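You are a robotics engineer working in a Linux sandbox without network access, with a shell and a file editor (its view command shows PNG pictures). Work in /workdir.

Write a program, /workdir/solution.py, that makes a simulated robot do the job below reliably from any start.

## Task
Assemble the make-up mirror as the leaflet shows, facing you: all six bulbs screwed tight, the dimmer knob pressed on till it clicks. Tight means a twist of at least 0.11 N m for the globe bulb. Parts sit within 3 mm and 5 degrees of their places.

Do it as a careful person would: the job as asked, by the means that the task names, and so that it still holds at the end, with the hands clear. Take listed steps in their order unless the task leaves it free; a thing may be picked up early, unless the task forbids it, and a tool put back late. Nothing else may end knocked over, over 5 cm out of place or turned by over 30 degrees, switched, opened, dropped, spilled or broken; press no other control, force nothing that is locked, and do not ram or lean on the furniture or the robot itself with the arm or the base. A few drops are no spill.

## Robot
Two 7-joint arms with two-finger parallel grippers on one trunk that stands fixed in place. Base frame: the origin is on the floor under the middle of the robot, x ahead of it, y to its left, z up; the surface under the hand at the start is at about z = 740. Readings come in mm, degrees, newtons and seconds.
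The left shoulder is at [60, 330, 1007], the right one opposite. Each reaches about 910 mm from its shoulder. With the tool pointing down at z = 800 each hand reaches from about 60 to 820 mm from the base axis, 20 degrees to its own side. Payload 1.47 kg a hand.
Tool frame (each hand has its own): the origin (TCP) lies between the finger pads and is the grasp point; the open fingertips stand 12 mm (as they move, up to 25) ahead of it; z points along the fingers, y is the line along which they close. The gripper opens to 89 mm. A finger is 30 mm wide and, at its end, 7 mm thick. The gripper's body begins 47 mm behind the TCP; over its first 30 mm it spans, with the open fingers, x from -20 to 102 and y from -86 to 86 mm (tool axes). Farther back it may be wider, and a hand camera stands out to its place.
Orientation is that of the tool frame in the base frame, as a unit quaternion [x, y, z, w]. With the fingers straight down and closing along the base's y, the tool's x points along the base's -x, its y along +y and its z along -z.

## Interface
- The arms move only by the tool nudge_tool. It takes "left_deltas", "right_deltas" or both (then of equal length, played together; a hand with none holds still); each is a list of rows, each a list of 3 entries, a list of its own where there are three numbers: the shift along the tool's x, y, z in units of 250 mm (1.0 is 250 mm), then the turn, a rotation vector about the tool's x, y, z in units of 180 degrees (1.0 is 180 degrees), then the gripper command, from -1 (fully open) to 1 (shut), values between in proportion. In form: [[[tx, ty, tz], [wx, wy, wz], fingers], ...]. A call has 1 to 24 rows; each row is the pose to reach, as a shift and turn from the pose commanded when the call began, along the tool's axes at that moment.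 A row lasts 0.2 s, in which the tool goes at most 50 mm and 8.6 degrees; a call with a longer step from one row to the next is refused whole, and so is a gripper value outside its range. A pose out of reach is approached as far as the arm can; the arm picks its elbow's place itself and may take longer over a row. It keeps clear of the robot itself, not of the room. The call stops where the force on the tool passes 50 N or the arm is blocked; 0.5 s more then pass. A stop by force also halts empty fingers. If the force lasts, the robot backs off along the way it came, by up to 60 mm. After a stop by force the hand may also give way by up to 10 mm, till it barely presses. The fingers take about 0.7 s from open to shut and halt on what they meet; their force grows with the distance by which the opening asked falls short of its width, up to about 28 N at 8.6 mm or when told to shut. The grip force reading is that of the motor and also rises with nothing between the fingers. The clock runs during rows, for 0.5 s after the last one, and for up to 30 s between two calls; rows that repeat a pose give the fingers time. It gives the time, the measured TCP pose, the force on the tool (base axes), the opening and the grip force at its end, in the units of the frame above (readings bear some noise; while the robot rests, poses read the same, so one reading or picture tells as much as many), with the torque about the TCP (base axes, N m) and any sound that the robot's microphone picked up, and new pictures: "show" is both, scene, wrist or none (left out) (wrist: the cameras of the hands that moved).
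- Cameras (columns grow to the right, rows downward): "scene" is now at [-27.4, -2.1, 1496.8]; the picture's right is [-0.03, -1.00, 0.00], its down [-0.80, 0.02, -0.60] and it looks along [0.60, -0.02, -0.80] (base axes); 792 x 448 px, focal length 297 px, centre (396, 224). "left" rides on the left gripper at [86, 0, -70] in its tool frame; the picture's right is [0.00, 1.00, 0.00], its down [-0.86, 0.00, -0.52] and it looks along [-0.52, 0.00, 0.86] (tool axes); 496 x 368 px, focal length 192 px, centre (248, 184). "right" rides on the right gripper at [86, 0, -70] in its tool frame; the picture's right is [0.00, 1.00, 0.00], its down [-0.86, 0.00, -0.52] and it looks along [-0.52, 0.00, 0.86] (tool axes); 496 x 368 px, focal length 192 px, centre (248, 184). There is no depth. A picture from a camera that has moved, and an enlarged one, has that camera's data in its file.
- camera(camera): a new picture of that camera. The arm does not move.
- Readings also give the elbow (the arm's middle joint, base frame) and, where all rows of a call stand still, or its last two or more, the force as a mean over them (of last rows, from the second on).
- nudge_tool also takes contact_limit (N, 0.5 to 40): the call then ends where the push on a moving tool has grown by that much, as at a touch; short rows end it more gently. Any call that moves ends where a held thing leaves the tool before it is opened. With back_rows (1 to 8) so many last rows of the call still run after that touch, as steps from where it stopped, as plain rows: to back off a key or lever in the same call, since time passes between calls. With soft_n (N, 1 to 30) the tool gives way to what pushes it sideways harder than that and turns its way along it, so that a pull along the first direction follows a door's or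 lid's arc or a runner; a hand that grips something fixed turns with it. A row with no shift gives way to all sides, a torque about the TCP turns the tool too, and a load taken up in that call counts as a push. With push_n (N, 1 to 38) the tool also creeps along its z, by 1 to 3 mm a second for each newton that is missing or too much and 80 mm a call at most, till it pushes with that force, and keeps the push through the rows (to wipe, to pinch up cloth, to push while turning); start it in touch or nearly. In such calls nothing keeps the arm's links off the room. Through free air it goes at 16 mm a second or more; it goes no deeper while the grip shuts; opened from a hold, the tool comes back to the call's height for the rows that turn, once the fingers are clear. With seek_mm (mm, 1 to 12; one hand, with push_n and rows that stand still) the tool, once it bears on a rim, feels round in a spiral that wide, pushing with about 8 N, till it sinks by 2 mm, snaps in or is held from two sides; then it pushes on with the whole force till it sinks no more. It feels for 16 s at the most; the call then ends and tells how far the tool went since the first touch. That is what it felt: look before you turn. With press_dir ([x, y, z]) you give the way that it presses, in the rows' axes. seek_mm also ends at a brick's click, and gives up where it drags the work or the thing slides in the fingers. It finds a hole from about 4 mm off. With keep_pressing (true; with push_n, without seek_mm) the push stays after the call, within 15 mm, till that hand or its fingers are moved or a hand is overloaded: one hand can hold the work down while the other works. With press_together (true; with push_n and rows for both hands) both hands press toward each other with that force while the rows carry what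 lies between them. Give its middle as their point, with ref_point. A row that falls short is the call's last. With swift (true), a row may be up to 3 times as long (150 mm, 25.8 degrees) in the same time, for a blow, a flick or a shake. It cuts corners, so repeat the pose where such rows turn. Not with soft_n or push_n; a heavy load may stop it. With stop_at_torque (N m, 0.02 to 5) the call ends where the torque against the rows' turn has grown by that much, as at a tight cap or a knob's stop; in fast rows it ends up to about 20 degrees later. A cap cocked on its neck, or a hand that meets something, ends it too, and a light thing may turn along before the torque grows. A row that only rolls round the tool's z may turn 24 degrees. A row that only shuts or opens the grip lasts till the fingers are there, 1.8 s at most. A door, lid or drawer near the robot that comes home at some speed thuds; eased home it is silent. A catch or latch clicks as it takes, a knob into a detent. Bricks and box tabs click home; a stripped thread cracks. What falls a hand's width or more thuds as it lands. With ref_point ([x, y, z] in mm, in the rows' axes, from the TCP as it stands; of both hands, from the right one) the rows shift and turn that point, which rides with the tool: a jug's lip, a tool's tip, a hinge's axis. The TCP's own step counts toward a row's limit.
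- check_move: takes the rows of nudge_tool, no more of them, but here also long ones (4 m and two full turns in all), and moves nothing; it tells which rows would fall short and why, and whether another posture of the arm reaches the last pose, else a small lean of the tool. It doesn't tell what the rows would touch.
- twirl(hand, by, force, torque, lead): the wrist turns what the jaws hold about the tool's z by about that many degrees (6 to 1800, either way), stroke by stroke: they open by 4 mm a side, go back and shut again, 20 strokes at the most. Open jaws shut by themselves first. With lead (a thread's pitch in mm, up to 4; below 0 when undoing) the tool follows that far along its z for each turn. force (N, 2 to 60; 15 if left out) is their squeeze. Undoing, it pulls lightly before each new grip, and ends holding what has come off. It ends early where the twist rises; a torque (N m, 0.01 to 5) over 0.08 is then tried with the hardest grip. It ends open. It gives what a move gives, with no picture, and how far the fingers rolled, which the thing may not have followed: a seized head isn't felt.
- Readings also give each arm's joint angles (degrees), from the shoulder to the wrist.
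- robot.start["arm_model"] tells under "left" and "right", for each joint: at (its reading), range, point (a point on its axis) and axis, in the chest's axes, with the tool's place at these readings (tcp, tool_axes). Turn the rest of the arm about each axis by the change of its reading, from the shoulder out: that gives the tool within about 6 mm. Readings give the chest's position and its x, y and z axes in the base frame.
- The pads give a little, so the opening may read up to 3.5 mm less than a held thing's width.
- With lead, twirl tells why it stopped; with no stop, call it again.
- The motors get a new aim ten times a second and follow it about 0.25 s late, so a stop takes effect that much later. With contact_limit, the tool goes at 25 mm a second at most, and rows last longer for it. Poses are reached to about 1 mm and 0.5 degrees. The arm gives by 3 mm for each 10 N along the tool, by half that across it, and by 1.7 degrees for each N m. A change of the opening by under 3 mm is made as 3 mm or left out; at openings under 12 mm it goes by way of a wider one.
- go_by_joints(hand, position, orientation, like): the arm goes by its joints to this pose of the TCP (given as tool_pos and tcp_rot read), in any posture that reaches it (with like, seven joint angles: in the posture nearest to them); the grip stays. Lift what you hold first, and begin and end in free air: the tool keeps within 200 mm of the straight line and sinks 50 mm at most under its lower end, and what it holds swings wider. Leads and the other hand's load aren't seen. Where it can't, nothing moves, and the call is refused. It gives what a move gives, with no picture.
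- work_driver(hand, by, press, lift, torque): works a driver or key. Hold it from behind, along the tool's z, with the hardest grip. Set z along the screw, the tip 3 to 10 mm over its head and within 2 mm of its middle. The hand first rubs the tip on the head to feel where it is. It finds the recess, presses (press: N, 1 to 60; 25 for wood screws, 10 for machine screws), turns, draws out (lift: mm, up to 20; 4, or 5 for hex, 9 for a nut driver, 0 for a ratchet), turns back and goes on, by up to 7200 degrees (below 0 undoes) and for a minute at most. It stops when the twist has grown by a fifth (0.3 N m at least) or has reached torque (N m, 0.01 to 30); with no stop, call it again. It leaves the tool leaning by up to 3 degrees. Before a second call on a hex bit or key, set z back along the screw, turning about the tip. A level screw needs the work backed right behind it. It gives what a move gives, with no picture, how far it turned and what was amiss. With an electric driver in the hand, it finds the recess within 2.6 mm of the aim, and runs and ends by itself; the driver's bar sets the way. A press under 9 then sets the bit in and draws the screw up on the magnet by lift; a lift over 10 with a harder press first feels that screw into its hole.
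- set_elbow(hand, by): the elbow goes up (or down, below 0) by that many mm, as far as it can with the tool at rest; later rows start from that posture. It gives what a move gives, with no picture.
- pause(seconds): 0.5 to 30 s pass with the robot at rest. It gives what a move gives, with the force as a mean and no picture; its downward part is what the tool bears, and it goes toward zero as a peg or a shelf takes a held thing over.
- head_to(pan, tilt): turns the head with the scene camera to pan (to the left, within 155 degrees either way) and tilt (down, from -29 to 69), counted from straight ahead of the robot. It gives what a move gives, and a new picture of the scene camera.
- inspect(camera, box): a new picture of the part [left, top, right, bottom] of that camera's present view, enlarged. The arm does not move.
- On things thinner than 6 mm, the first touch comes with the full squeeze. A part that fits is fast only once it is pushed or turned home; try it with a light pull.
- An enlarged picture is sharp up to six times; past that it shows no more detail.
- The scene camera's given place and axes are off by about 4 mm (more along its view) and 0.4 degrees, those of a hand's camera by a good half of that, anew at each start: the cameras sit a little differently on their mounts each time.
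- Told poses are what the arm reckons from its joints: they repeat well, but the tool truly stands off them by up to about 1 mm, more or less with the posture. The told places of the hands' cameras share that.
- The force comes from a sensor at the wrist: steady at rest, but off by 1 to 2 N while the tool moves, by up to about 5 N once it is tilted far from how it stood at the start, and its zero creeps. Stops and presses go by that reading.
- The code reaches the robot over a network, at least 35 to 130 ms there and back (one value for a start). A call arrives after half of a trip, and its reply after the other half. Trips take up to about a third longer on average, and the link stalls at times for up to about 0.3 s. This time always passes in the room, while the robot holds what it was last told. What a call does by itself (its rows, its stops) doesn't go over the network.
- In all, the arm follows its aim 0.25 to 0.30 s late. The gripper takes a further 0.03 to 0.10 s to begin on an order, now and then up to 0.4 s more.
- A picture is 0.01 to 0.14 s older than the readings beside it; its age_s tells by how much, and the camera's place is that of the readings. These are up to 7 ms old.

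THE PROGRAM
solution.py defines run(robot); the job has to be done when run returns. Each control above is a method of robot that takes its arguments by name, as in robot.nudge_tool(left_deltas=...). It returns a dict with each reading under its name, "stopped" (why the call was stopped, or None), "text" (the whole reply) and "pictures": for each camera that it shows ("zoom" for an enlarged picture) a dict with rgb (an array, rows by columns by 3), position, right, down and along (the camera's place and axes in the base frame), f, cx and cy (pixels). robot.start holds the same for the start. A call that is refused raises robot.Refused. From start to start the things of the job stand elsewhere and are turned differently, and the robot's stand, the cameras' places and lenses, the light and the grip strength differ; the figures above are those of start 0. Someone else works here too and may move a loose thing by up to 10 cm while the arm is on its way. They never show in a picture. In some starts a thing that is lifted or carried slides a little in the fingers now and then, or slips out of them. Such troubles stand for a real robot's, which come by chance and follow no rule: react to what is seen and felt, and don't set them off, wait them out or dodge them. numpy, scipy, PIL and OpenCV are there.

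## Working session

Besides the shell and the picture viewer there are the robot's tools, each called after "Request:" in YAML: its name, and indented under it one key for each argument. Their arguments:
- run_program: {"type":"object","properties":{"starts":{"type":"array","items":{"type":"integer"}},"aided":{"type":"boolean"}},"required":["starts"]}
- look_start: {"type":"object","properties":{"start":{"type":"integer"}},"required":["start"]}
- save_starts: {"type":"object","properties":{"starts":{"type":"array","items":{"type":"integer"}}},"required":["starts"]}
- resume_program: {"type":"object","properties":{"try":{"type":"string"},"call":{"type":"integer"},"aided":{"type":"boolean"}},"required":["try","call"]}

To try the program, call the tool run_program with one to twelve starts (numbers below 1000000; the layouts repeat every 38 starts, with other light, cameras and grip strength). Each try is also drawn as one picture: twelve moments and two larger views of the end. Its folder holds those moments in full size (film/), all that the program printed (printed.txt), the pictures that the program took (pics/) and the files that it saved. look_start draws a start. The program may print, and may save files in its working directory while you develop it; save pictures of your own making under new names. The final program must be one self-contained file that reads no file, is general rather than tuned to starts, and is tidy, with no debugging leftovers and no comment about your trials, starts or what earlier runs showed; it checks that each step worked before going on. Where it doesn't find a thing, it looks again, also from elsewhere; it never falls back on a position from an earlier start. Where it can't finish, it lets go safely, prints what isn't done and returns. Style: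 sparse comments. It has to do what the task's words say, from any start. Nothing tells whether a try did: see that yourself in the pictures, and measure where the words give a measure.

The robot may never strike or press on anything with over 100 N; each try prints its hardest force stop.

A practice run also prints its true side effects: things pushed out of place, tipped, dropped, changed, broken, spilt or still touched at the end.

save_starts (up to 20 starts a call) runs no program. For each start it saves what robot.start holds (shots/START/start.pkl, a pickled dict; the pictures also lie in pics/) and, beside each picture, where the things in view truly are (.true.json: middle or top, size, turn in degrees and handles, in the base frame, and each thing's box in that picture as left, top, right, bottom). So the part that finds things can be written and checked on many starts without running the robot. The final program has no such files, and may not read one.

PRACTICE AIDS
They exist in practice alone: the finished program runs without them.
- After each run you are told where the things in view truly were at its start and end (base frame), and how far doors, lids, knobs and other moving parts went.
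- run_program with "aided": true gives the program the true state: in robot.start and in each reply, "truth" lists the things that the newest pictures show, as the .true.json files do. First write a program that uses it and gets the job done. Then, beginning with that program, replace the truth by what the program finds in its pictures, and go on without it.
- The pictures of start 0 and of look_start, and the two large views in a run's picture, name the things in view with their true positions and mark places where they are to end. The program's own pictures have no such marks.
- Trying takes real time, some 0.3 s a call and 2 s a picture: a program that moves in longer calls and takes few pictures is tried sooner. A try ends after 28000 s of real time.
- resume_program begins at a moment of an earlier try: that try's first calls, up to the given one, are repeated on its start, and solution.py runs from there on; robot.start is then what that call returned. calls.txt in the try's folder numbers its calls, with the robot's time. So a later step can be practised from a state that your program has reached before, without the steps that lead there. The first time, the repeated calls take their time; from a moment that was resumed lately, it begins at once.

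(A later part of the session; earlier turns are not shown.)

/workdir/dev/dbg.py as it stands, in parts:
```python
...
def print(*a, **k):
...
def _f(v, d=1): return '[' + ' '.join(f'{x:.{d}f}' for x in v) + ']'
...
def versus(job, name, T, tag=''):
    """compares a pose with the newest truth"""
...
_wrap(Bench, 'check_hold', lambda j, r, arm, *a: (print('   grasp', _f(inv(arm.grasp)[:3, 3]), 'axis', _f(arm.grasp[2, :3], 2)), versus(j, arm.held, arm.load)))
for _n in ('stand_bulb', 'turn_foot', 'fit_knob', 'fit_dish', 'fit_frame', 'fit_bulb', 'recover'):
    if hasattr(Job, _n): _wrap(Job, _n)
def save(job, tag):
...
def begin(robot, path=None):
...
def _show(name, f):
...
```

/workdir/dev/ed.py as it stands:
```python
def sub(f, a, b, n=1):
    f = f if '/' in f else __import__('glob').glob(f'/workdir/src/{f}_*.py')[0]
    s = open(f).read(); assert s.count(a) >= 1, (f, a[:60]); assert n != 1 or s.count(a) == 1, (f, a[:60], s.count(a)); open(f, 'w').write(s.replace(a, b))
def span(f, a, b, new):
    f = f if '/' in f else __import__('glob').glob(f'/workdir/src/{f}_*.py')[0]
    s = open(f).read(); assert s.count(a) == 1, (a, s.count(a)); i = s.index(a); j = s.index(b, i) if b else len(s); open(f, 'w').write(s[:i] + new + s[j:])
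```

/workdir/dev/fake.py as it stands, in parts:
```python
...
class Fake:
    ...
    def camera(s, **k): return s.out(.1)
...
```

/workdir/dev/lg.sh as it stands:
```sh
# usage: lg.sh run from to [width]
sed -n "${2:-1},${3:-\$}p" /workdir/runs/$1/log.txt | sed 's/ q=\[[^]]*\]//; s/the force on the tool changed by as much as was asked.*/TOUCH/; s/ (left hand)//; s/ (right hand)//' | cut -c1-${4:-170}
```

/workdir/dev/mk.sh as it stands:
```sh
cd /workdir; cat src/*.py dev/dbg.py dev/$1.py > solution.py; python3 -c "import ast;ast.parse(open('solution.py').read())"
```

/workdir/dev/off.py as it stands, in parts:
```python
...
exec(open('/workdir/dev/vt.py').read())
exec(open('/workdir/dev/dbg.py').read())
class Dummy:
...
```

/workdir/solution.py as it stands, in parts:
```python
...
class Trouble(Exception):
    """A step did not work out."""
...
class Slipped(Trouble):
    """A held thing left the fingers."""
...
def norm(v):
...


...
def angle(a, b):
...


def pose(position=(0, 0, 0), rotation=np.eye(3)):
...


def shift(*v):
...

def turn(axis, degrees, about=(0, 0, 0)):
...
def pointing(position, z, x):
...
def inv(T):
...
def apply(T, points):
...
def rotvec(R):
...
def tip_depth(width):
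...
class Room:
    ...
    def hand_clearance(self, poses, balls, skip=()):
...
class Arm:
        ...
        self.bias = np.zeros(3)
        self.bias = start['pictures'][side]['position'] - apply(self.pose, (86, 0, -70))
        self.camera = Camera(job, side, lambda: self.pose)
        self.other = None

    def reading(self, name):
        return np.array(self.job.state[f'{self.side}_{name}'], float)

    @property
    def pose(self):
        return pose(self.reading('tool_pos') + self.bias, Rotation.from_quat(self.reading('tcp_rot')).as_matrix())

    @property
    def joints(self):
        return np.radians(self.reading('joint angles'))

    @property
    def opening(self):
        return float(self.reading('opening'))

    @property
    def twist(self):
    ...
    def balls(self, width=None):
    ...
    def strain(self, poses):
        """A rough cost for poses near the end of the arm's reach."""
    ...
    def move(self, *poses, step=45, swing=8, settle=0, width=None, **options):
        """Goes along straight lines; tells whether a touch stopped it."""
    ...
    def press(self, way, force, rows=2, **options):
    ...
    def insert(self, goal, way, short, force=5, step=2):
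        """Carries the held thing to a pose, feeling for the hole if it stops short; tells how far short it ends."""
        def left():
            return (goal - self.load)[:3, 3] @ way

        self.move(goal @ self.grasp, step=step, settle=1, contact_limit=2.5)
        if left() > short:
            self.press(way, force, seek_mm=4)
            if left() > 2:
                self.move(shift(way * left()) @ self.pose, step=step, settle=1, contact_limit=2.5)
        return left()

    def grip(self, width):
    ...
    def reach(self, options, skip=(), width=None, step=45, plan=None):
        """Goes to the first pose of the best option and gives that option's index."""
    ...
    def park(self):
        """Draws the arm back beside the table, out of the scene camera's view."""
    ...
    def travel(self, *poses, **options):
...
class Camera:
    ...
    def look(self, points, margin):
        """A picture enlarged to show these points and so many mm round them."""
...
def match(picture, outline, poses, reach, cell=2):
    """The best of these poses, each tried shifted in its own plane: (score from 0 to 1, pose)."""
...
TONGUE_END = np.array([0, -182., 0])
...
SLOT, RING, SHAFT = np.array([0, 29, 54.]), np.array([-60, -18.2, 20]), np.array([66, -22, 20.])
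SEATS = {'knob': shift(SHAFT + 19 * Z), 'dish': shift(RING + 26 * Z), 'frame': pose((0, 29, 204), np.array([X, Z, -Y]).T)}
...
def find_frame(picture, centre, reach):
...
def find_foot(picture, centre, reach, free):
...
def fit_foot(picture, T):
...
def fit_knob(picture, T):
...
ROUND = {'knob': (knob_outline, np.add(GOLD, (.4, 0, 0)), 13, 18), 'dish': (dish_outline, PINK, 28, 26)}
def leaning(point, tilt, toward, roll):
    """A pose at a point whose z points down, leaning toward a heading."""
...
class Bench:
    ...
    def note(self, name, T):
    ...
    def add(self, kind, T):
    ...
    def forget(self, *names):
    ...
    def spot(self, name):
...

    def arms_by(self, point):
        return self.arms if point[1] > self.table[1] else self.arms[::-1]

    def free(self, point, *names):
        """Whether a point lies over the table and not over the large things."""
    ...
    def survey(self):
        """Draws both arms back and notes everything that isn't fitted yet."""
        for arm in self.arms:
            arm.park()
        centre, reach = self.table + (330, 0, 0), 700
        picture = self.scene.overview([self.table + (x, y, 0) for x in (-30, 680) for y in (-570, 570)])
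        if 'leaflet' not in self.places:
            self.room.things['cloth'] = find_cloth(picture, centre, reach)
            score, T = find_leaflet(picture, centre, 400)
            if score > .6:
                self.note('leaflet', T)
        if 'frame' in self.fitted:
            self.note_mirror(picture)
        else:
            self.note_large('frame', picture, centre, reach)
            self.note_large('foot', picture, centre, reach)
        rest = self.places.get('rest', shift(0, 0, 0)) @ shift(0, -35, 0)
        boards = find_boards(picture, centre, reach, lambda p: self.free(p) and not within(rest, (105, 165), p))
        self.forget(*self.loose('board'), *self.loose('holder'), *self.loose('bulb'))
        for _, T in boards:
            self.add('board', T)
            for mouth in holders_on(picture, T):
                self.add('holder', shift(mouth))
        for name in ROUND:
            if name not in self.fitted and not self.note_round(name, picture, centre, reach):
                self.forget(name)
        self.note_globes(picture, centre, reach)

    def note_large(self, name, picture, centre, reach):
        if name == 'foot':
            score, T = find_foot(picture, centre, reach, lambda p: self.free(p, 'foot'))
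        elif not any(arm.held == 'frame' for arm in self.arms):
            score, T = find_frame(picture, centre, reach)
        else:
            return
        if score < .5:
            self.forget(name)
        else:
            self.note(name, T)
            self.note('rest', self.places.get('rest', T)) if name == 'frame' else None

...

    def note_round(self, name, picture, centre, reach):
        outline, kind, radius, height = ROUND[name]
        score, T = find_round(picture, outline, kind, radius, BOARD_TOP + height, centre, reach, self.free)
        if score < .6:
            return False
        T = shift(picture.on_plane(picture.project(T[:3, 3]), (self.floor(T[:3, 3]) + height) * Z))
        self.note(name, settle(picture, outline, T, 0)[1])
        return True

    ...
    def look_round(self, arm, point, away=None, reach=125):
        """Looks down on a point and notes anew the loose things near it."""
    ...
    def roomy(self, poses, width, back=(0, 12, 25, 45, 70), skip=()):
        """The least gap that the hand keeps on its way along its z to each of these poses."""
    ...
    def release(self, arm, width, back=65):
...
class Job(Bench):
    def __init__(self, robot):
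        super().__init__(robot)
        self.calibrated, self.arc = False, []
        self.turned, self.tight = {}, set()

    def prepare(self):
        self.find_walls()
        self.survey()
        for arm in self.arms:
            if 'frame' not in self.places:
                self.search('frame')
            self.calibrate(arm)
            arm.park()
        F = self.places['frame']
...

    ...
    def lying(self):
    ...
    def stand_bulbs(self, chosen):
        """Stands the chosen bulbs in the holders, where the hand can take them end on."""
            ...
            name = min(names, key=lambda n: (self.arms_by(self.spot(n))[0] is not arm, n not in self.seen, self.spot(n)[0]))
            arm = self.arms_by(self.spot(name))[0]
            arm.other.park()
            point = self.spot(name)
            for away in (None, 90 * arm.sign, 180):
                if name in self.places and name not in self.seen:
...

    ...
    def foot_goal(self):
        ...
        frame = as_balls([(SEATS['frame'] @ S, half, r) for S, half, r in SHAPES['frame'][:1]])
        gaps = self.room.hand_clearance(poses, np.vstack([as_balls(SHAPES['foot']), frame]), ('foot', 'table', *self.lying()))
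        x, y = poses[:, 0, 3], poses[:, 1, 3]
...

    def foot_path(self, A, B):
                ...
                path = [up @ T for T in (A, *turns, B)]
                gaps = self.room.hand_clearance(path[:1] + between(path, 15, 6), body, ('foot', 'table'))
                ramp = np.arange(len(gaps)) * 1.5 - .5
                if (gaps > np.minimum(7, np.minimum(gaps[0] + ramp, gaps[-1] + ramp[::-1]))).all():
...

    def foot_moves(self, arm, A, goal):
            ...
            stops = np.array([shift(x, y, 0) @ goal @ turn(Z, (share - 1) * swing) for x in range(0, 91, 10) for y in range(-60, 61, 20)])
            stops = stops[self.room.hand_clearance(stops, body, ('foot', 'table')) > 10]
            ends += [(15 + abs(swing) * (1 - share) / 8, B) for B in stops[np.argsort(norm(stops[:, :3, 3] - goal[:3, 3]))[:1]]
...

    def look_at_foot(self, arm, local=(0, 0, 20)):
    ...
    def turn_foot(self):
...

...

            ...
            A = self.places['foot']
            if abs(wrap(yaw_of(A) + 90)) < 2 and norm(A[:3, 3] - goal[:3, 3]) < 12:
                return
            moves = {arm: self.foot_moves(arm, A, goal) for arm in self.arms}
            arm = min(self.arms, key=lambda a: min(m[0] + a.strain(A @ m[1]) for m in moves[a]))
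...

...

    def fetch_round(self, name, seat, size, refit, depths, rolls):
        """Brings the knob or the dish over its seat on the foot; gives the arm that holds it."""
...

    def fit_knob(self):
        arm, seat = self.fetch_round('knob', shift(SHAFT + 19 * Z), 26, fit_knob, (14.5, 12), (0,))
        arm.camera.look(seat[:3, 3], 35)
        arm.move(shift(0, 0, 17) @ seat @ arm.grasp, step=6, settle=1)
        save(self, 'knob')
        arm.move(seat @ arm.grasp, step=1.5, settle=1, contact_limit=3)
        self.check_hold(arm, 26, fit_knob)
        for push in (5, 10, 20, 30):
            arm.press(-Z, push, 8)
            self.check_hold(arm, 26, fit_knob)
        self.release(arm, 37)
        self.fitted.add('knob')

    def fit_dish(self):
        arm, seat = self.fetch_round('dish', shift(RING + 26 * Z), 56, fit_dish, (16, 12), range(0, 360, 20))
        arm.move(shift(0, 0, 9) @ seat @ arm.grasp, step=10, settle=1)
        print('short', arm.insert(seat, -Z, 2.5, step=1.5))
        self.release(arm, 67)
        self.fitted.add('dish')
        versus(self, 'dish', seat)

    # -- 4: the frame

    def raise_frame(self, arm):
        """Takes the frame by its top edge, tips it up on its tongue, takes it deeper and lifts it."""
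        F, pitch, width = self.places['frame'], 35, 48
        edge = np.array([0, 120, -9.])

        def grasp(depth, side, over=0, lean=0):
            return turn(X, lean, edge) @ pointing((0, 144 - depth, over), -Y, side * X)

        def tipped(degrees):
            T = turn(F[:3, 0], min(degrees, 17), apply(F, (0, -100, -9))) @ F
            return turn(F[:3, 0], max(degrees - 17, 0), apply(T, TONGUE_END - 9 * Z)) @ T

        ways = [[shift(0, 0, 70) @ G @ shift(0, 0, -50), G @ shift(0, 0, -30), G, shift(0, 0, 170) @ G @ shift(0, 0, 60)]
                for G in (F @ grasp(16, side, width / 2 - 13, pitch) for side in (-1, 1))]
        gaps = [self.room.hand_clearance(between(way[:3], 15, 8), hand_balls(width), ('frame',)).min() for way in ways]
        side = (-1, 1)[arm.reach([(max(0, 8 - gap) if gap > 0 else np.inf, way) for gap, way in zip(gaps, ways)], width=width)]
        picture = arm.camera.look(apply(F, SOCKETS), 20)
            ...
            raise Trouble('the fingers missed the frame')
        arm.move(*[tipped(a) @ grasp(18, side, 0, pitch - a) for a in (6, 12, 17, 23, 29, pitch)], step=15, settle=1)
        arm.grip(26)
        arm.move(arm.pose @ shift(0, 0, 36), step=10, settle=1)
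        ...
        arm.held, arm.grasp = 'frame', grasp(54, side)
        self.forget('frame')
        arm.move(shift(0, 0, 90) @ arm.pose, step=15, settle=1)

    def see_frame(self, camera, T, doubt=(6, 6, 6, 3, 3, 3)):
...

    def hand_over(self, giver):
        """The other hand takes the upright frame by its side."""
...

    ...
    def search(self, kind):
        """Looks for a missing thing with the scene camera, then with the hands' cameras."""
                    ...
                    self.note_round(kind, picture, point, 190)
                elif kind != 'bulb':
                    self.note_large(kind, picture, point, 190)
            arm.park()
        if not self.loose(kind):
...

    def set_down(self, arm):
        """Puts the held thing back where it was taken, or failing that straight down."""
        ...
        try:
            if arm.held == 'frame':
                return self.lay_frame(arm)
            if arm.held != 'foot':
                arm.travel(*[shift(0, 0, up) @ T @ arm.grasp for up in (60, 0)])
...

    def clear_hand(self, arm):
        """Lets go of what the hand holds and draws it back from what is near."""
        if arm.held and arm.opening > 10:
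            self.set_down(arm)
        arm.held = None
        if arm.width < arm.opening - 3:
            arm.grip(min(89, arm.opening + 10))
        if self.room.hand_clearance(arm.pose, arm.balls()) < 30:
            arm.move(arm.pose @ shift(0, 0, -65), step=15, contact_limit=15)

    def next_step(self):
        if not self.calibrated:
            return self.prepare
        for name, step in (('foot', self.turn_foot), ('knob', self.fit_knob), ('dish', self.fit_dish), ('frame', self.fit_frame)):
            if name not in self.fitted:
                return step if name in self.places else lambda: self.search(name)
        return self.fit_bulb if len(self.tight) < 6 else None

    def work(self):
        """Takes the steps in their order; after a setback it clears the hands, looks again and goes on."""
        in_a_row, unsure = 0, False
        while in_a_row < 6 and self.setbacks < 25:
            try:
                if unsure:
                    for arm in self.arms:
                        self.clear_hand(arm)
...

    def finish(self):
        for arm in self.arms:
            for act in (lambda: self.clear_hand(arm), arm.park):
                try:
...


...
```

```bash
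cd /workdir; cp -r src /tmp/src_bak1; python3 - <<'EOF'
exec(open('/workdir/dev/ed.py').read())
# insert
sub('b', '''        self.move(goal @ self.grasp, step=step, settle=1, contact_limit=2.5)
        if left() > short:
''', '''        for limit in (2.5, 5):
            if left() > short:
                self.move(goal @ self.grasp, step=step, settle=1, contact_limit=limit)
        if left() > short:
''')
# survey
span('f', "        if 'frame' in self.fitted:\n            self.note_mirror", "        rest = self.places.get('rest', shift", '''        if 'frame' not in self.fitted and not self.bearer:
            self.note_frame(picture, centre, reach)
        self.note_foot(picture, centre, reach)
''')
span('f', "    def note_large(", "    def note_round(", '''    def note_frame(self, picture, centre, reach):
        score, T = find_frame(picture, centre, reach)
        for name in ('frame', 'rest') if score > .5 else ():
            self.note(name, T)
        if score <= .5:
            self.forget('frame')

    def note_foot(self, picture, centre, reach):
        """Finds the foot, unless it still stands where it was put."""
        if 'foot' in self.fitted or 'frame' in self.fitted:
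            share, T = fit_foot(picture, self.places['foot'])
            if share > .4 and norm(T[:3, 3] - self.spot('foot')) < 4:
                return
        if 'frame' in self.fitted:
            score, T = match(picture, foot_outline, [self.places['foot'] @ turn(Z, a) for a in range(-30, 31, 3)], 120, 4)
            share, T = fit_foot(picture, T)
            return self.note('foot', T) if share > .4 else None
        self.fitted.discard('foot')
        score, T = find_foot(picture, centre, reach, lambda p: self.free(p, 'foot'))
        self.note('foot', T) if score > .5 else self.forget('foot')

''')
sub('f', '''    def arms_by(self, point):''', '''    @property
    def bearer(self):
        """The arm that holds the frame, if any."""
        return next((arm for arm in self.arms if arm.held == 'frame'), None)

    def arms_by(self, point):''')
sub('f', '''        for name in ROUND:
            if name not in self.fitted and not''', '''        if 'dish' in self.fitted and 'foot' in self.places and match(picture, dish_outline, [self.places['dish']], 4)[0] < .25:
            self.fitted.remove('dish')
        for name in ROUND:
            if name not in self.fitted and not''')
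# foot
sub('h', "('foot', 'table', *self.lying()))", "('foot', 'table', *self.fitted, *self.lying()))")
sub('h', "body, ('foot', 'table'))\n                ramp", "body, ('foot', 'table', *self.fitted))\n                ramp")
sub('h', "body, ('foot', 'table')) > 10]", "body, ('foot', 'table', *self.fitted)) > 10]")
sub('h', "goal[:3, 3]) < 12:\n                return\n", "goal[:3, 3]) < 12:\n                return self.fitted.add('foot')\n")
sub('h', "def fetch_round(self, name, seat, size, refit, depths, rolls):", "def fetch_round(self, name, size, refit, depths, rolls):")
sub('h', '''        arm = self.arms_by(self.spot(name))[0]
        arm.other.park()
        self.look_round(arm, self.spot(name))
        share, T = refit''', '''        arm, seat = self.arms_by(self.spot(name))[0], SEATS[name]
        arm.other.park()
        self.look_round(arm, self.spot(name))
        share, T = refit''')
span('h', "    def fit_knob(self):", None, '''    def fit_knob(self):
        arm, seat = self.fetch_round('knob', 26, fit_knob, (14.5, 12), (0,))
        arm.move(shift(0, 0, 17) @ seat @ arm.grasp, step=6, settle=1)
        if arm.insert(seat, -Z, 10, step=1.5) > 10:
            raise Trouble('the knob does not find its shaft')
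        for push in (12, 18, 24):
            if not self.snaps:
                arm.press(-Z, push, 8)
        self.release(arm, 37)
        self.fitted.add('knob')
        self.note('knob', seat)

    def press_knob(self):
        """Presses a knob that has not clicked yet with the shut fingers."""
        arm = self.arms_by(self.spot('knob'))[0]
        arm.other.park()
        top = apply(self.look_at_foot(arm) @ SEATS['knob'], 8 * Z)
        pokes = np.array([leaning(top, tilt, 0, roll) @ shift(0, 0, -tip_depth(0)) for tilt in (0, 12) for roll in range(0, 360, 30)])
        gaps = self.roomy(shift(0, 0, -8) @ pokes, 0, skip=('knob', 'foot'))
        ways = [(arm.strain(P) if gap > 3 else np.inf, [shift(0, 0, 60) @ P, P]) for P, gap in zip(pokes, gaps)]
        P = pokes[arm.reach(ways, width=0)]
        arm.move(shift(0, 0, 5) @ P, step=20, settle=1)
        arm.press(-Z, 36, 15)
        self.snaps += P[2, 3] - arm.pose[2, 3] > 7
        arm.move(shift(0, 0, 60) @ arm.pose, step=20)
        if not self.snaps:
            raise Trouble('the knob does not click')

    def fit_dish(self):
        arm, seat = self.fetch_round('dish', 56, fit_dish, (16, 12), range(0, 360, 20))
        arm.move(shift(0, 0, 9) @ seat @ arm.grasp, step=10, settle=1)
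        if arm.insert(seat, -Z, 2.5, step=1.5) > 3:
            raise Trouble('the dish does not go into its ring')
        self.release(arm, 67)
        share, T = fit_dish(arm.camera.look(seat[:3, 3], 45), seat)
        if share < .45 or norm(T[:3, 3] - seat[:3, 3]) > 3 or angle(T[:3, 2], Z) > 4:
            raise Trouble('the dish does not sit in its ring')
        self.fitted.add('dish')
''')
# frame
sub('i', '''        arm.move(*[tipped(a) @ grasp(18, side, 0, pitch - a) for a in (6, 12, 17, 23, 29, pitch)], step=15, settle=1)
''', '''        arc = [G] + [tipped(a) @ grasp(18, side, 0, pitch - a) for a in (6, 12, 17, 23, 29, pitch)]
        arm.move(*arc[1:], step=15, settle=1)
''')
sub('i', '''        self.forget('frame')
        arm.move(shift(0, 0, 90) @ arm.pose, step=15, settle=1)
''', '''        self.raised = arm.side, arm.grasp, arc
        self.forget('frame')
        arm.move(shift(0, 0, 90) @ arm.pose, step=15, settle=1)

    def lay_frame(self):
        """Lays the frame back on its rest, the way it was raised."""
        side, grasp, arc = self.raised
        arm = getattr(self, side)
        if arm is not self.bearer:
            self.hand_over(arm.other, [grasp])
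        stand = arc[-1] @ shift(0, 0, 36) @ inv(grasp) @ arm.grasp
        arm.travel(shift(0, 0, 90) @ stand, stand, step=25)
        arm.move(shift(0, 0, 10) @ stand, step=20)
        arm.move(stand, step=2, contact_limit=3)
        arm.grip(26)
        arm.move(arc[-1], step=10, settle=1)
        arm.grip(0)
        arm.move(*arc[-2::-1], step=15, settle=1)
        self.release(arm, 48)
''')
span('i', "    def hand_over(self, giver):", None, '''    def check_frame(self, arm, doubt):
        """Looks how the frame hangs in the fingers."""
        if not 14 < arm.opening < 25:
            raise Slipped('the frame left the fingers')
        share, T = self.see_frame(self.scene, arm.load, doubt)
        if share < .45:
            raise Trouble('the frame is not seen in the fingers')
        arm.grasp = inv(T) @ arm.pose
        return T

    def hand_over(self, giver, grasps):
        """The other hand takes the upright frame by one of these grasps."""
        taker, sign = giver.other, getattr(self, self.raised[0]).sign
        places = [pose((x, self.table[1] / 2 + y * sign, z), np.array([-Y, Z, -X]).T)
                  for x, y, z in ((450, 20, 1020), (420, 50, 1020), (480, 0, 1040), (400, 80, 1040))]
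        U = places[giver.reach([(i, [U @ giver.grasp]) for i, U in enumerate(places)], step=30)]
        giver.move(U @ giver.grasp, settle=1)
        U = self.check_frame(giver, (3, 3, 1, 1, 1, 3))
        self.note('frame', U)
        try:
            G = U @ grasps[taker.reach([(0, [U @ G @ shift(0, 0, -100), U @ G]) for G in grasps], width=45)]
        finally:
            self.forget('frame')
        if taker.move(G, step=6, settle=1, contact_limit=6) or not 14 < taker.grip(0) < 24:
            taker.move(taker.pose, width=45, settle=3)
            taker.move(G @ shift(0, 0, -100), step=25)
            raise Trouble('the other hand missed the frame')
        giver.grip(50)
        giver.held, taker.held, taker.grasp = None, 'frame', inv(U) @ G
        giver.move(giver.pose @ shift(0, 0, -85), step=25)

    def fit_frame(self):
        if not self.bearer:
            self.stand_bulbs(self.lying)
            arm = self.left if self.places['frame'][1, 1] > 0 else self.right
            arm.other.park()
            self.raise_frame(arm)
        if self.bearer.side == self.raised[0]:
            sign = self.bearer.sign
            self.hand_over(self.bearer, [pointing((62 * sign, 45, 0), -sign * X, side * Y) for side in (1, -1)])
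        arm = self.bearer
        self.insert_frame(arm)
        arm.press(-Z, 8, 5)
        self.release(arm, 45, 70)
        self.fitted.add('frame')
        seat = self.places['foot'] @ SEATS['frame']
        share, T = self.see_frame(self.scene, seat)
        self.note('frame', T if share > .6 else seat)

    def insert_frame(self, arm):
        """Dips a corner of the tongue into the slot, leans it against the slot's walls, rights it and lowers it."""
        side, foot = -arm.sign, self.places['foot']
        corner, nook = TONGUE_END + (23 * side, 0, 9), SLOT + (23.6 * side, -9.6, 0)

        def at(inset, height, tilt):
            lean = turn(X, 12 * tilt) @ turn(Y, 5 * side * tilt) @ pose(rotation=SEATS['frame'][:3, :3])
            return foot @ shift(nook + (-side * inset, inset, height)) @ lean @ shift(-corner) @ arm.grasp

        def felt():
            return apply(inv(foot) @ arm.load, corner) - nook

        arm.travel(at(3, 40, 0), at(3, 10, 1), at(0, -32, 0), step=25, skip=('foot',))
        for _ in range(3):
            arm.move(at(3, 18, 0), step=15, settle=1)
            self.check_frame(arm, (3, 3, .5, .2, .2, 3))
            share, T = fit_foot(self.scene.look(foot[:3, 3], 110), foot)
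            if share < .3 or norm(T[:3, 3] - foot[:3, 3]) > 4:
                raise Trouble('the foot is not where it was')
            nook = SLOT + (23.6 * side, -9.6, 0)
            arm.move(at(3, 14, 1), at(3, 5, 1), step=12, swing=3, settle=1)
            arm.move(at(3, -4.5, 1), step=1.5, settle=1, contact_limit=2)
            depth = felt()[2]
            if depth < -2:
                arm.move(at(-2.5, depth - .5, 1), step=2, settle=1)
                nook = nook + felt() * (1, 1, 0)
                arm.move(at(-.5, depth - .5, 1), at(-.5, min(depth - 1.5, -4), 0), step=8, swing=2)
                arm.move(at(-.3, -8, 0), at(.5, -14, 0), at(.5, -35, 0), step=3, contact_limit=5)
                if felt()[2] < -27:
                    return
            arm.move(shift(0, 0, 15 - felt()[2]) @ arm.pose, step=6)
        raise Trouble('the frame does not go into its slot')
''')
sub('g', "self.calibrated, self.arc = False, []", "self.calibrated, self.raised = False, None")
# run
sub('k', '''                elif kind != 'bulb':
                    self.note_large(kind, picture, point, 190)
''', '''                elif kind != 'bulb':
                    (self.note_foot if kind == 'foot' else self.note_frame)(picture, point, 190)
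''')
sub('k', '''            if arm.held == 'frame':
                return self.lay_frame(arm)
''', '')
span('k', "    def clear_hand(self, arm):", "    def work(self):", '''    def clear_hand(self, arm):
        """Lets go of what the hand holds, unless it is the frame, and draws it back from what is near."""
        if arm.held and arm.opening > 10:
            if arm is self.bearer:
                return arm.move(shift(0, 0, 40) @ arm.pose, step=10, contact_limit=15)
            self.set_down(arm)
        arm.held = None
        if arm.width < arm.opening - 3:
            arm.grip(min(89, arm.opening + 10))
        if self.room.hand_clearance(arm.pose, arm.balls()) < 30:
            arm.move(arm.pose @ shift(0, 0, -65), step=15, contact_limit=15)

    def next_step(self):
        if not self.calibrated:
            return self.prepare
        if 'knob' in self.fitted and 'foot' in self.fitted and not self.snaps:
            return self.press_knob
        for name, step in (('foot', self.turn_foot), ('knob', self.fit_knob), ('dish', self.fit_dish), ('frame', self.fit_frame)):
            if name not in self.fitted:
                if self.bearer:
                    return step if name == 'frame' else self.lay_frame
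                return step if name in self.places else lambda: self.search(name)
        return self.fit_bulb if len(self.tight) < 6 else None

''')
sub('k', "                    self.survey()\n                    unsure = False", "                    self.survey() if self.calibrated else None\n                    unsure = False")
sub('k', "for act in (lambda: self.clear_hand(arm), arm.park):", "for act in (self.lay_frame if self.bearer else lambda: None, lambda: self.clear_hand(arm), arm.park):")
sub('/workdir/dev/dbg.py', "'fit_knob', 'fit_dish', 'fit_frame', 'fit_bulb', 'recover'):", "'fit_knob', 'press_knob', 'fit_dish', 'fit_frame', 'lay_frame', 'hand_over', 'insert_frame', 'fit_bulb', 'clear_hand', 'set_down', 'search'):")
EOF
cat >> dev/dbg.py <<'EOF'
_show('check_frame', lambda j, r, arm, *a: (versus(j, 'frame', r), f"grasp {_f(arm.grasp[:3, 3])} {_f(rotvec(arm.grasp))}")[1])
def _next(job, _f0=Job.next_step):
    step = _f0(job)
    if step and job.scene and hasattr(job, 'first'): save(job, f'c{job.calls}')
    if getattr(job, 'until', None) and job.until(job): raise KeyboardInterrupt
    return step
Job.next_step = _next
def go(job, until=None):
    job.until = until
    try:
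        job.work(); job.finish()
    except KeyboardInterrupt: pass
    except Exception:
        print(_tb.format_exc()[-1200:]); _b.print('CRASH', _tb.format_exc()[-150:]); save(job, 'failed')
    _b.print('setbacks', job.setbacks, 'fitted', len(job.fitted), 'tight', len(job.tight), 'cpu', int(_time.process_time()))
EOF
cat > dev/e15.py <<'EOF'
def run(robot):
    job = begin(robot, '/workdir/runs/022_start0/state_framed.pkl'); job.calls = 205; job.forget('bulb 29'); job.fitted |= {'foot'}; job.calibrated = True; job.snaps = 1
    go(job, lambda j: len(j.tight) >= 2 or j.setbacks > 1)
EOF
sh dev/mk.sh e15; python3 -m pyflakes solution.py 2>&1 | head
```

```text
python3.13: No module named pyflakes
```

Request:
resume_program:
  try: "022_start0"
  call: 205
  aided: true

```text
start 0: the program ran to its end; ended at 720 s after 232 calls; force stops 0; side effects: none; picture: runs/028_start0/film.png
truly, at the start (base frame, mm): mirror foot middle [672.0, 16.0, 767.0], turned -113.0 degrees; mirror frame middle [435.0, 36.0, 789.0], turned -2.0 degrees; ring dish middle [582.0, 330.0, 761.0], turned -88.0 degrees; dimmer knob middle [565.0, -215.0, 757.0], turned -179.0 degrees; globe bulb middle [352.0, 247.0, 756.0], turned 23.0 degrees; globe bulb middle [514.0, 334.0, 764.0], turned -65.0 degrees; globe bulb middle [576.0, 245.0, 766.0], turned 118.0 degrees; globe bulb middle [625.0, -181.0, 764.0], turned 157.0 degrees; globe bulb middle [554.0, -101.0, 756.0], turned 68.0 degrees; globe bulb middle [386.0, -377.0, 756.0], turned 124.0 degrees; grey bulb board middle [554.0, 299.0, 750.0], turned -88.0 degrees; black bulb board middle [555.0, -235.0, 750.0], turned -90.0 degrees; frame rest middle [434.0, 32.0, 756.0], turned -92.0 degrees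; bulb mirror leaflet middle [815.0, 420.0, 873.0], turned -92.0 degrees
truly, at the end (base frame, mm): mirror foot middle [605.0, 21.0, 767.0], turned -90.0 degrees; mirror frame middle [625.0, 21.0, 913.0], turned -90.0 degrees; ring dish middle [587.0, 81.0, 773.0], turned -116.0 degrees; globe bulb middle [600.0, 272.0, 778.0], turned 95.0 degrees; globe bulb middle [537.0, 274.0, 778.0], turned -141.0 degrees; globe bulb middle [480.0, 268.0, 778.0], turned 102.0 degrees; globe bulb middle [592.0, -53.0, 853.0], turned 89.0 degrees; globe bulb middle [590.0, -53.0, 943.0], turned -90.0 degrees; frame rest middle [434.0, 31.0, 756.0], turned -92.0 degrees; black bulb board middle [554.0, -232.0, 750.0], turned -90.0 degrees; grey bulb board middle [553.0, 300.0, 750.0], turned -88.0 degrees
setbacks 1 fitted 6 tight 2 cpu 25
```

```bash
cd /workdir; grep -n "^>>\|^!!\|Setback\|^==" runs/028_start0/log.txt | grep -v "check_hold\|take" | tr '\n' ';'; echo; n=$(grep -n ">> fit_bulb" runs/028_start0/log.txt | tail -2 | head -1 | cut -d: -f1); sh dev/lg.sh 028_start0 $n '$' 150 | tail -130
```

```text
1:== saved c205 at call 205;2:>> fit_bulb;63:== saved c261 at call 261;64:>> fit_bulb;67:>> stand_bulb left bulb 25;90:>> stand_bulb left bulb 24;115:>> look_round left;119:>> stand_bulb left bulb 26;142:>> stand_bulb right bulb 23;164:>> look_round right;168:>> stand_bulb right bulb 27;205:!! start_thread: a pose was out of reach;206:!! fit_bulb: a pose was out of reach;207:Setback: a pose was out of reach.;208:>> clear_hand left;209:>> clear_hand right;210:>> set_down right;220:>> survey;227:== saved c385 at call 385;228:>> fit_bulb;229:>> look_round right;278:== saved c430 at call 430;
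#326 t=529.2 nudg1 R  p=[637.8 -179.4 783.1] F=[0.5 0.4 0.7] T=[0.02 0.05 0.03] op=38.9 
   grasp [0.3 0.2 15.0] axis [0.81 0.00 0.59] tool [-0.26 -0.02 -0.97]
#327 t=530.7 nudg4 R  p=[637.9 -179.7 837.2] F=[0.4 -0.1 -0.5] T=[0.03 0.08 0.02] op=38.9 
>> check_hold right
   grasp [0.1 1.2 15.8] axis [0.81 0.00 0.59]
    bulb 23 at [622.9 -179.6 818.3] err [-0.1 1.4 0.3] yaw 91.5/156.0 tilt 69.1/70 (#328)
#329 t=533.5 go_b R  p=[526.5 -270.4 1002.6] F=[0.5 -0.3 0.0] T=[0.02 0.06 -0.06] op=38.9 
#330 t=535.5 go_b R  p=[526.5 -201.2 857.8] F=[0.4 -0.2 -0.4] T=[-0.05 0.02 -0.02] op=38.9 
>> check_hold right
   grasp [-0.4 0.8 16.8] axis [0.79 -0.01 0.61]
    bulb 23 at [539.6 -204.2 837.6] err [0.6 0.8 -0.4] yaw 63.4/153.0 tilt 1.8/1 (#331)
#332 t=537.1 nudg4 R  p=[526.8 -200.6 815.2] F=[0.0 -0.3 -0.3] T=[-0.04 -0.01 0.00] op=38.9 
#333 t=540.0 nudg10 R contact_limit=2.5 p=[527.3 -201.0 799.1] F=[0.0 -0.6 0.2] T=[-0.06 -0.01 -0.01] op=38.9 stopped in row 10: TOUCH
#334 t=541.1 nudg1 R  p=[527.2 -201.0 799.1] F=[0.0 -0.3 0.1] T=[-0.04 0.01 -0.01] op=50.4 
#335 t=542.5 nudg3 R  p=[477.6 -187.7 838.7] F=[0.1 -0.2 0.2] T=[-0.04 0.04 -0.02] op=50.4 
>> look_round right
#336 t=545.1 go_b R  p=[503.3 -456.7 973.6] F=[0.7 -0.3 -0.2] T=[0.01 0.08 -0.07] op=50.4 
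#337 t=547.7 go_b R  p=[388.5 -349.9 905.2] F=[0.4 0.0 0.4] T=[0.03 0.06 -0.03] op=50.4 
    bulb 27 at [385.2 -378.2 757.0] err [-0.8 -1.2 1.0] yaw -20.7/124.0 tilt 69.4/69 (#339)
>> stand_bulb right bulb 27
>> take right bulb 27
#340 t=551.9 nudg6 R  p=[402.8 -395.8 841.5] F=[0.3 0.2 0.2] T=[-0.01 0.05 0.04] op=50.4 
#342 t=552.9 nudg1 R  p=[392.0 -390.6 805.3] F=[0.1 0.1 -0.1] T=[0.02 0.05 0.04] op=50.4 
#343 t=555.2 nudg8 R contact_limit=5 p=[385.9 -389.2 773.7] F=[0.4 -0.2 0.0] T=[0.05 0.07 0.03] op=50.4 
#344 t=556.7 nudg1 R  p=[385.9 -389.2 773.7] F=[0.6 -0.2 -0.1] T=[0.06 0.10 0.03] op=40.0 
   grasp [-0.1 0.8 13.9] axis [-0.94 -0.09 0.34] tool [-0.24 0.08 -0.97]
#345 t=558.2 nudg4 R  p=[386.8 -389.1 828.9] F=[0.7 -0.1 -0.2] T=[0.04 0.11 0.03] op=40.0 
>> check_hold right
   grasp [-0.1 0.3 14.4] axis [-0.94 -0.09 0.34]
    bulb 27 at [385.9 -378.1 811.4] err [-2.1 -1.1 0.4] yaw -20.7/126.0 tilt 69.5/69 (#346)
#347 t=560.7 go_b R  p=[259.9 -384.6 874.6] F=[0.4 -0.2 -0.2] T=[0.00 0.03 -0.07] op=40.0 
#348 t=562.8 go_b R  p=[469.5 -194.2 853.0] F=[0.4 -0.4 -0.2] T=[-0.06 0.01 -0.05] op=40.0 
>> check_hold right
   grasp [0.7 -0.1 14.1] axis [-0.94 -0.09 0.34]
    bulb 27 at [479.2 -202.8 838.3] err [-0.8 -0.8 2.3] yaw 63.4/-177.0 tilt 0.2/1 (#349)
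#350 t=564.4 nudg4 R  p=[469.5 -195.0 810.1] F=[0.2 -0.4 0.1] T=[-0.03 0.05 -0.03] op=40.0 
#351 t=566.0 nudg10 R contact_limit=2.5 p=[469.2 -194.9 805.3] F=[0.3 -0.6 0.2] T=[-0.08 0.06 -0.09] op=40.0 stopped in row 5: TOUCH
#352 t=567.2 nudg8 R contact_limit=5 p=[469.0 -195.3 804.9] F=[0.5 -0.4 -0.1] T=[-0.05 0.04 -0.06] op=40.0 stopped in row 3: TOUCH
#353 t=585.5 nudg2 R push_n=5 seek_mm=4 p=[468.6 -192.7 794.7] F=[-0.2 -0.2 3.6] T=[-0.11 -0.02 -0.05] op=39.5 the right tool went since the first tou
#354 t=586.9 nudg1 R  p=[468.6 -192.9 794.7] F=[0.2 -0.2 -0.1] T=[-0.07 0.00 -0.05] op=50.7 
#355 t=588.2 nudg3 R  p=[422.7 -150.5 814.8] F=[0.7 -0.3 0.1] T=[-0.05 0.06 -0.09] op=50.7 
>> take right bulb 27
#356 t=590.8 go_b R  p=[511.2 -71.0 951.0] F=[0.5 -0.8 0.3] T=[0.08 0.10 0.03] op=50.7 
#357 t=592.4 go_b R  p=[478.8 -204.0 866.7] F=[0.7 0.0 0.2] T=[0.00 0.12 0.01] op=50.7 
#359 t=593.4 nudg1 R  p=[478.9 -202.2 829.3] F=[0.2 -0.1 -0.1] T=[0.03 0.04 0.01] op=50.7 
#360 t=595.6 nudg8 R contact_limit=5 p=[477.8 -202.7 797.1] F=[0.5 0.0 0.3] T=[0.01 0.08 0.01] op=50.7 
#361 t=597.2 nudg1 R  p=[477.6 -202.7 797.1] F=[0.6 0.0 0.5] T=[0.02 0.09 0.02] op=39.2 
   grasp [-0.5 -0.4 8.0] axis [0.00 0.00 1.00] tool [0.00 0.00 -1.00]
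#362 t=598.9 nudg5 R  p=[478.1 -202.1 867.1] F=[0.4 -0.4 0.0] T=[0.07 0.08 0.01] op=39.2 
#363 t=606.7 go_b R  p=[481.4 -237.4 863.3] F=[0.6 -0.1 0.1] T=[-0.01 0.08 -0.09] op=39.2 
#364 t=609.2 go_b R  p=[521.6 -177.9 903.2] F=[0.5 -0.4 0.1] T=[-0.05 0.07 -0.05] op=39.2 
#365 t=611.4 go_b R  p=[519.5 -51.4 943.8] F=[0.6 -0.4 0.4] T=[-0.09 0.09 0.00] op=39.2 
   face_socket: (np.int64(315), 300)
   see_socket: 3 [610.8 -52.4 943.4] z [-1.000 -0.001 0.001] vs seat [-1.0 -0.3 -1.3]
   check_bulb: grasp [0.22 0.18 7.60] axis [0.007 -0.009 1.000]
#368 t=615.4 nudg15 R  p=[549.6 -52.5 943.9] F=[0.4 0.0 0.0] T=[-0.11 0.04 -0.06] op=39.2 right hand out of reach, approached as far as the arm can: r
!! start_thread: a pose was out of reach
!! fit_bulb: a pose was out of reach
Setback: a pose was out of reach.
>> clear_hand left
>> clear_hand right
>> set_down right
#369 t=617.2 go_b R  p=[529.3 -22.4 921.2] F=[0.9 -0.6 0.2] T=[-0.07 0.08 0.02] op=39.2 
#370 t=618.8 go_b R  p=[494.1 2.0 910.2] F=[0.7 -0.2 0.0] T=[-0.05 0.08 -0.03] op=39.2 
#371 t=622.0 go_b R  p=[356.5 74.0 939.0] F=[0.4 -0.2 0.1] T=[0.02 0.08 0.03] op=39.2 
#372 t=625.4 go_b R  p=[477.1 -202.2 856.3] F=[0.6 -0.5 -0.1] T=[0.07 0.10 0.02] op=39.2 
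#373 t=626.7 nudg3 R  p=[478.8 -202.2 814.1] F=[0.3 0.7 -0.1] T=[-0.06 0.07 0.02] op=39.2 
#374 t=629.6 nudg10 R contact_limit=2.5 p=[478.3 -202.4 797.0] F=[0.9 -0.2 0.4] T=[0.05 0.13 0.03] op=39.2 stopped in row 10: TOUCH
#375 t=630.7 nudg12 R contact_limit=2.5 p=[478.3 -202.6 797.0] F=[0.1 -0.5 1.2] T=[-0.01 0.11 0.02] op=39.2 stopped in row 2: TOUCH
#376 t=631.7 nudg1 R  p=[478.3 -202.6 797.0] F=[0.6 -0.1 0.2] T=[0.02 0.11 0.02] op=49.6 
#377 t=635.0 nudg5 R contact_limit=15 p=[479.6 -202.7 861.9] F=[0.9 -0.4 0.3] T=[0.05 0.15 0.02] op=49.6 
>> survey
#378 t=637.7 go_b R  p=[316.3 -365.9 1102.6] F=[0.7 0.4 -0.3] T=[-0.05 0.12 0.01] op=49.6 
    bulb 38 at [478.4 -201.6 778.3] err [0.4 0.4 0.3] yaw -26.6/-74.0 tilt 0.0/0 (#385)
    bulb 39 at [537.5 -202.9 778.3] err [-0.5 -1.9 0.3] yaw -26.6/153.0 tilt 0.0/0 (#385)
    bulb 40 at [480.4 267.9 778.3] err [0.4 -0.1 0.3] yaw -26.6/102.0 tilt 0.0/0 (#385)
    bulb 41 at [552.7 285.3 757.3] err [15.7 11.3 -20.7] yaw -26.6/-141.0 tilt 0.0/15 (#385)
    bulb 42 at [601.9 271.3 778.3] err [1.9 -0.7 0.3] yaw -26.6/95.0 tilt 0.0/0 (#385)
== saved c385 at call 385
>> fit_bulb
>> look_round right
#386 t=642.8 nudg8 R  p=[451.3 -177.1 933.1] F=[0.8 -0.6 0.0] T=[0.04 0.10 -0.03] op=49.6 
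    bulb 38 at [477.4 -202.2 779.9] err [-0.6 -0.2 1.9] yaw -26.6/-74.0 tilt 0.0/0 (#389)
    bulb 39 at [537.4 -202.1 779.3] err [-0.6 -1.1 1.3] yaw -26.6/153.0 tilt 0.0/0 (#389)
>> take right bulb 38
#390 t=645.3 nudg5 R  p=[478.4 -202.3 867.1] F=[0.4 0.0 0.4] T=[0.02 0.07 0.02] op=49.6 
#392 t=646.4 nudg1 R  p=[478.3 -202.4 828.6] F=[0.7 0.1 0.1] T=[-0.01 0.13 0.03] op=49.6 
#393 t=648.7 nudg8 R contact_limit=5 p=[478.4 -203.1 798.3] F=[0.6 -0.1 -0.1] T=[0.03 0.11 0.02] op=49.6 
#394 t=649.7 nudg1 R  p=[478.3 -203.2 798.5] F=[0.4 -0.3 0.3] T=[0.01 0.11 0.02] op=38.9 
   grasp [-0.4 -0.1 9.1] axis [-0.00 0.01 1.00] tool [0.01 0.01 -1.00]
#395 t=651.6 nudg6 R  p=[477.6 -202.7 868.3] F=[0.8 0.0 -0.5] T=[0.00 0.14 0.01] op=38.9 
#396 t=658.1 go_b R  p=[477.0 -234.6 856.3] F=[0.3 -0.3 -0.1] T=[-0.01 0.04 -0.04] op=38.9 
#397 t=661.7 go_b R  p=[516.8 -53.1 943.1] F=[0.6 0.2 0.2] T=[-0.10 0.05 -0.09] op=38.9 
   face_socket: (np.int64(45), 300)
   see_socket: 3 [610.9 -52.3 943.3] z [-1.000 -0.001 0.002] vs seat [-1.1 -0.4 -1.4]
   check_bulb: grasp [-1.14 0.18 9.59] axis [0.004 0.008 1.000]
#400 t=664.2 nudg4 R  p=[558.4 -53.5 944.5] F=[0.3 -0.8 -0.1] T=[-0.10 0.02 0.05] op=38.9 
#401 t=666.0 nudg6 R contact_limit=4 p=[564.5 -53.6 944.6] F=[-1.0 -1.9 1.8] T=[-0.08 0.21 0.02] op=38.9 
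   standing_out: 37.7
#403 t=671.0 nudg20 R stop_at_torque=0.12 p=[566.1 -52.1 942.7] F=[-0.3 -2.7 2.5] T=[-0.09 -0.03 -0.07] op=38.9 
#404 t=675.6 nudg20 R stop_at_torque=0.12 p=[567.1 -52.8 945.3] F=[-0.3 -2.3 3.2] T=[-0.12 -0.16 -0.11] op=38.9 
   standing_out: 35.0
#406 t=677.2 nudg3 R contact_limit=4 p=[564.8 -52.4 944.5] F=[1.6 -2.8 2.4] T=[-0.07 -0.15 -0.11] op=38.9 
   standing_out: 35.7
   start_thread: 299.9819568451868
#408 t=678.6 nudg1 R  p=[564.4 -51.9 944.1] F=[0.5 -0.7 0.3] T=[-0.10 0.05 0.05] op=49.3 
#409 t=682.3 nudg15 R  p=[564.7 -51.9 944.9] F=[0.3 -0.3 -0.1] T=[-0.10 0.00 -0.02] op=49.3 
#411 t=683.6 nudg2 R  p=[567.4 -53.6 943.9] F=[0.5 -0.3 0.2] T=[-0.11 0.05 -0.03] op=49.3 
#412 t=684.6 nudg1 R  p=[567.3 -53.5 944.0] F=[0.4 -0.3 0.5] T=[-0.11 0.07 -0.01] op=39.2 
   regrip: idle -0.110 turned 300 at [575.5 -53.4 944.1]
#413 t=688.3 nudg15 R stop_at_torque=0.12 p=[569.5 -53.5 944.0] F=[-0.3 -1.2 2.6] T=[-0.08 0.02 0.00] op=39.2 
#414 t=689.3 nudg1 R  p=[569.4 -53.5 943.8] F=[0.8 -0.7 0.0] T=[-0.10 0.02 0.04] op=48.4 
#415 t=693.0 nudg15 R  p=[569.3 -53.5 943.7] F=[0.6 -0.1 -0.3] T=[-0.10 -0.03 -0.05] op=48.4 
#417 t=694.3 nudg2 R  p=[570.4 -53.8 943.7] F=[0.5 -0.4 -0.3] T=[-0.09 -0.04 0.00] op=48.4 
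#418 t=695.9 nudg1 R  p=[570.8 -53.7 943.8] F=[0.0 -0.5 -0.3] T=[-0.09 -0.02 0.01] op=39.2 
   regrip: idle -0.090 turned 600 at [577.8 -54.0 944.2]
#419 t=698.4 nudg9 R stop_at_torque=0.12 p=[571.7 -54.2 943.9] F=[0.2 0.6 -0.2] T=[-0.07 -0.04 0.02] op=39.2 
#420 t=702.8 nudg19 R stop_at_torque=0.12 p=[572.8 -53.8 943.9] F=[0.6 -0.8 0.6] T=[-0.10 0.05 -0.03] op=39.2 
#421 t=703.9 nudg1 R  p=[572.8 -53.7 943.9] F=[0.4 -0.4 0.4] T=[-0.10 0.08 0.00] op=48.4 
#422 t=707.5 nudg15 R  p=[573.1 -53.5 943.8] F=[0.4 -0.4 0.6] T=[-0.10 0.09 0.00] op=48.4 
#424 t=708.9 nudg2 R  p=[572.6 -55.1 944.8] F=[0.1 -0.4 0.2] T=[-0.10 0.03 -0.01] op=48.4 
#425 t=709.9 nudg1 R  p=[571.7 -55.1 944.9] F=[0.3 -0.2 0.1] T=[-0.10 0.03 -0.03] op=38.9 
   regrip: idle -0.100 turned 900 at [579.6 -54.7 944.2]
#426 t=714.6 nudg20 R stop_at_torque=0.12 p=[573.7 -54.8 943.7] F=[2.4 1.8 0.3] T=[-0.12 0.04 0.07] op=38.9 
#427 t=716.1 nudg20 R stop_at_torque=0.12 p=[574.2 -53.4 944.1] F=[1.8 3.1 0.2] T=[0.09 0.04 0.12] op=38.9 stopped in row 5: the torque grew by the am
#428 t=717.1 nudg2 R  p=[574.2 -55.7 943.4] F=[2.3 1.0 0.1] T=[-0.27 0.00 -0.06] op=38.9 
#429 t=718.4 nudg1 R  p=[573.7 -55.6 944.0] F=[0.6 -0.4 0.1] T=[-0.10 0.03 0.00] op=49.3 
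#430 t=719.6 nudg3 R  p=[508.8 -56.5 944.2] F=[0.3 -0.5 0.2] T=[-0.09 0.06 0.02] op=49.3 
   tighten: turned 1075
== saved c430 at call 430
```

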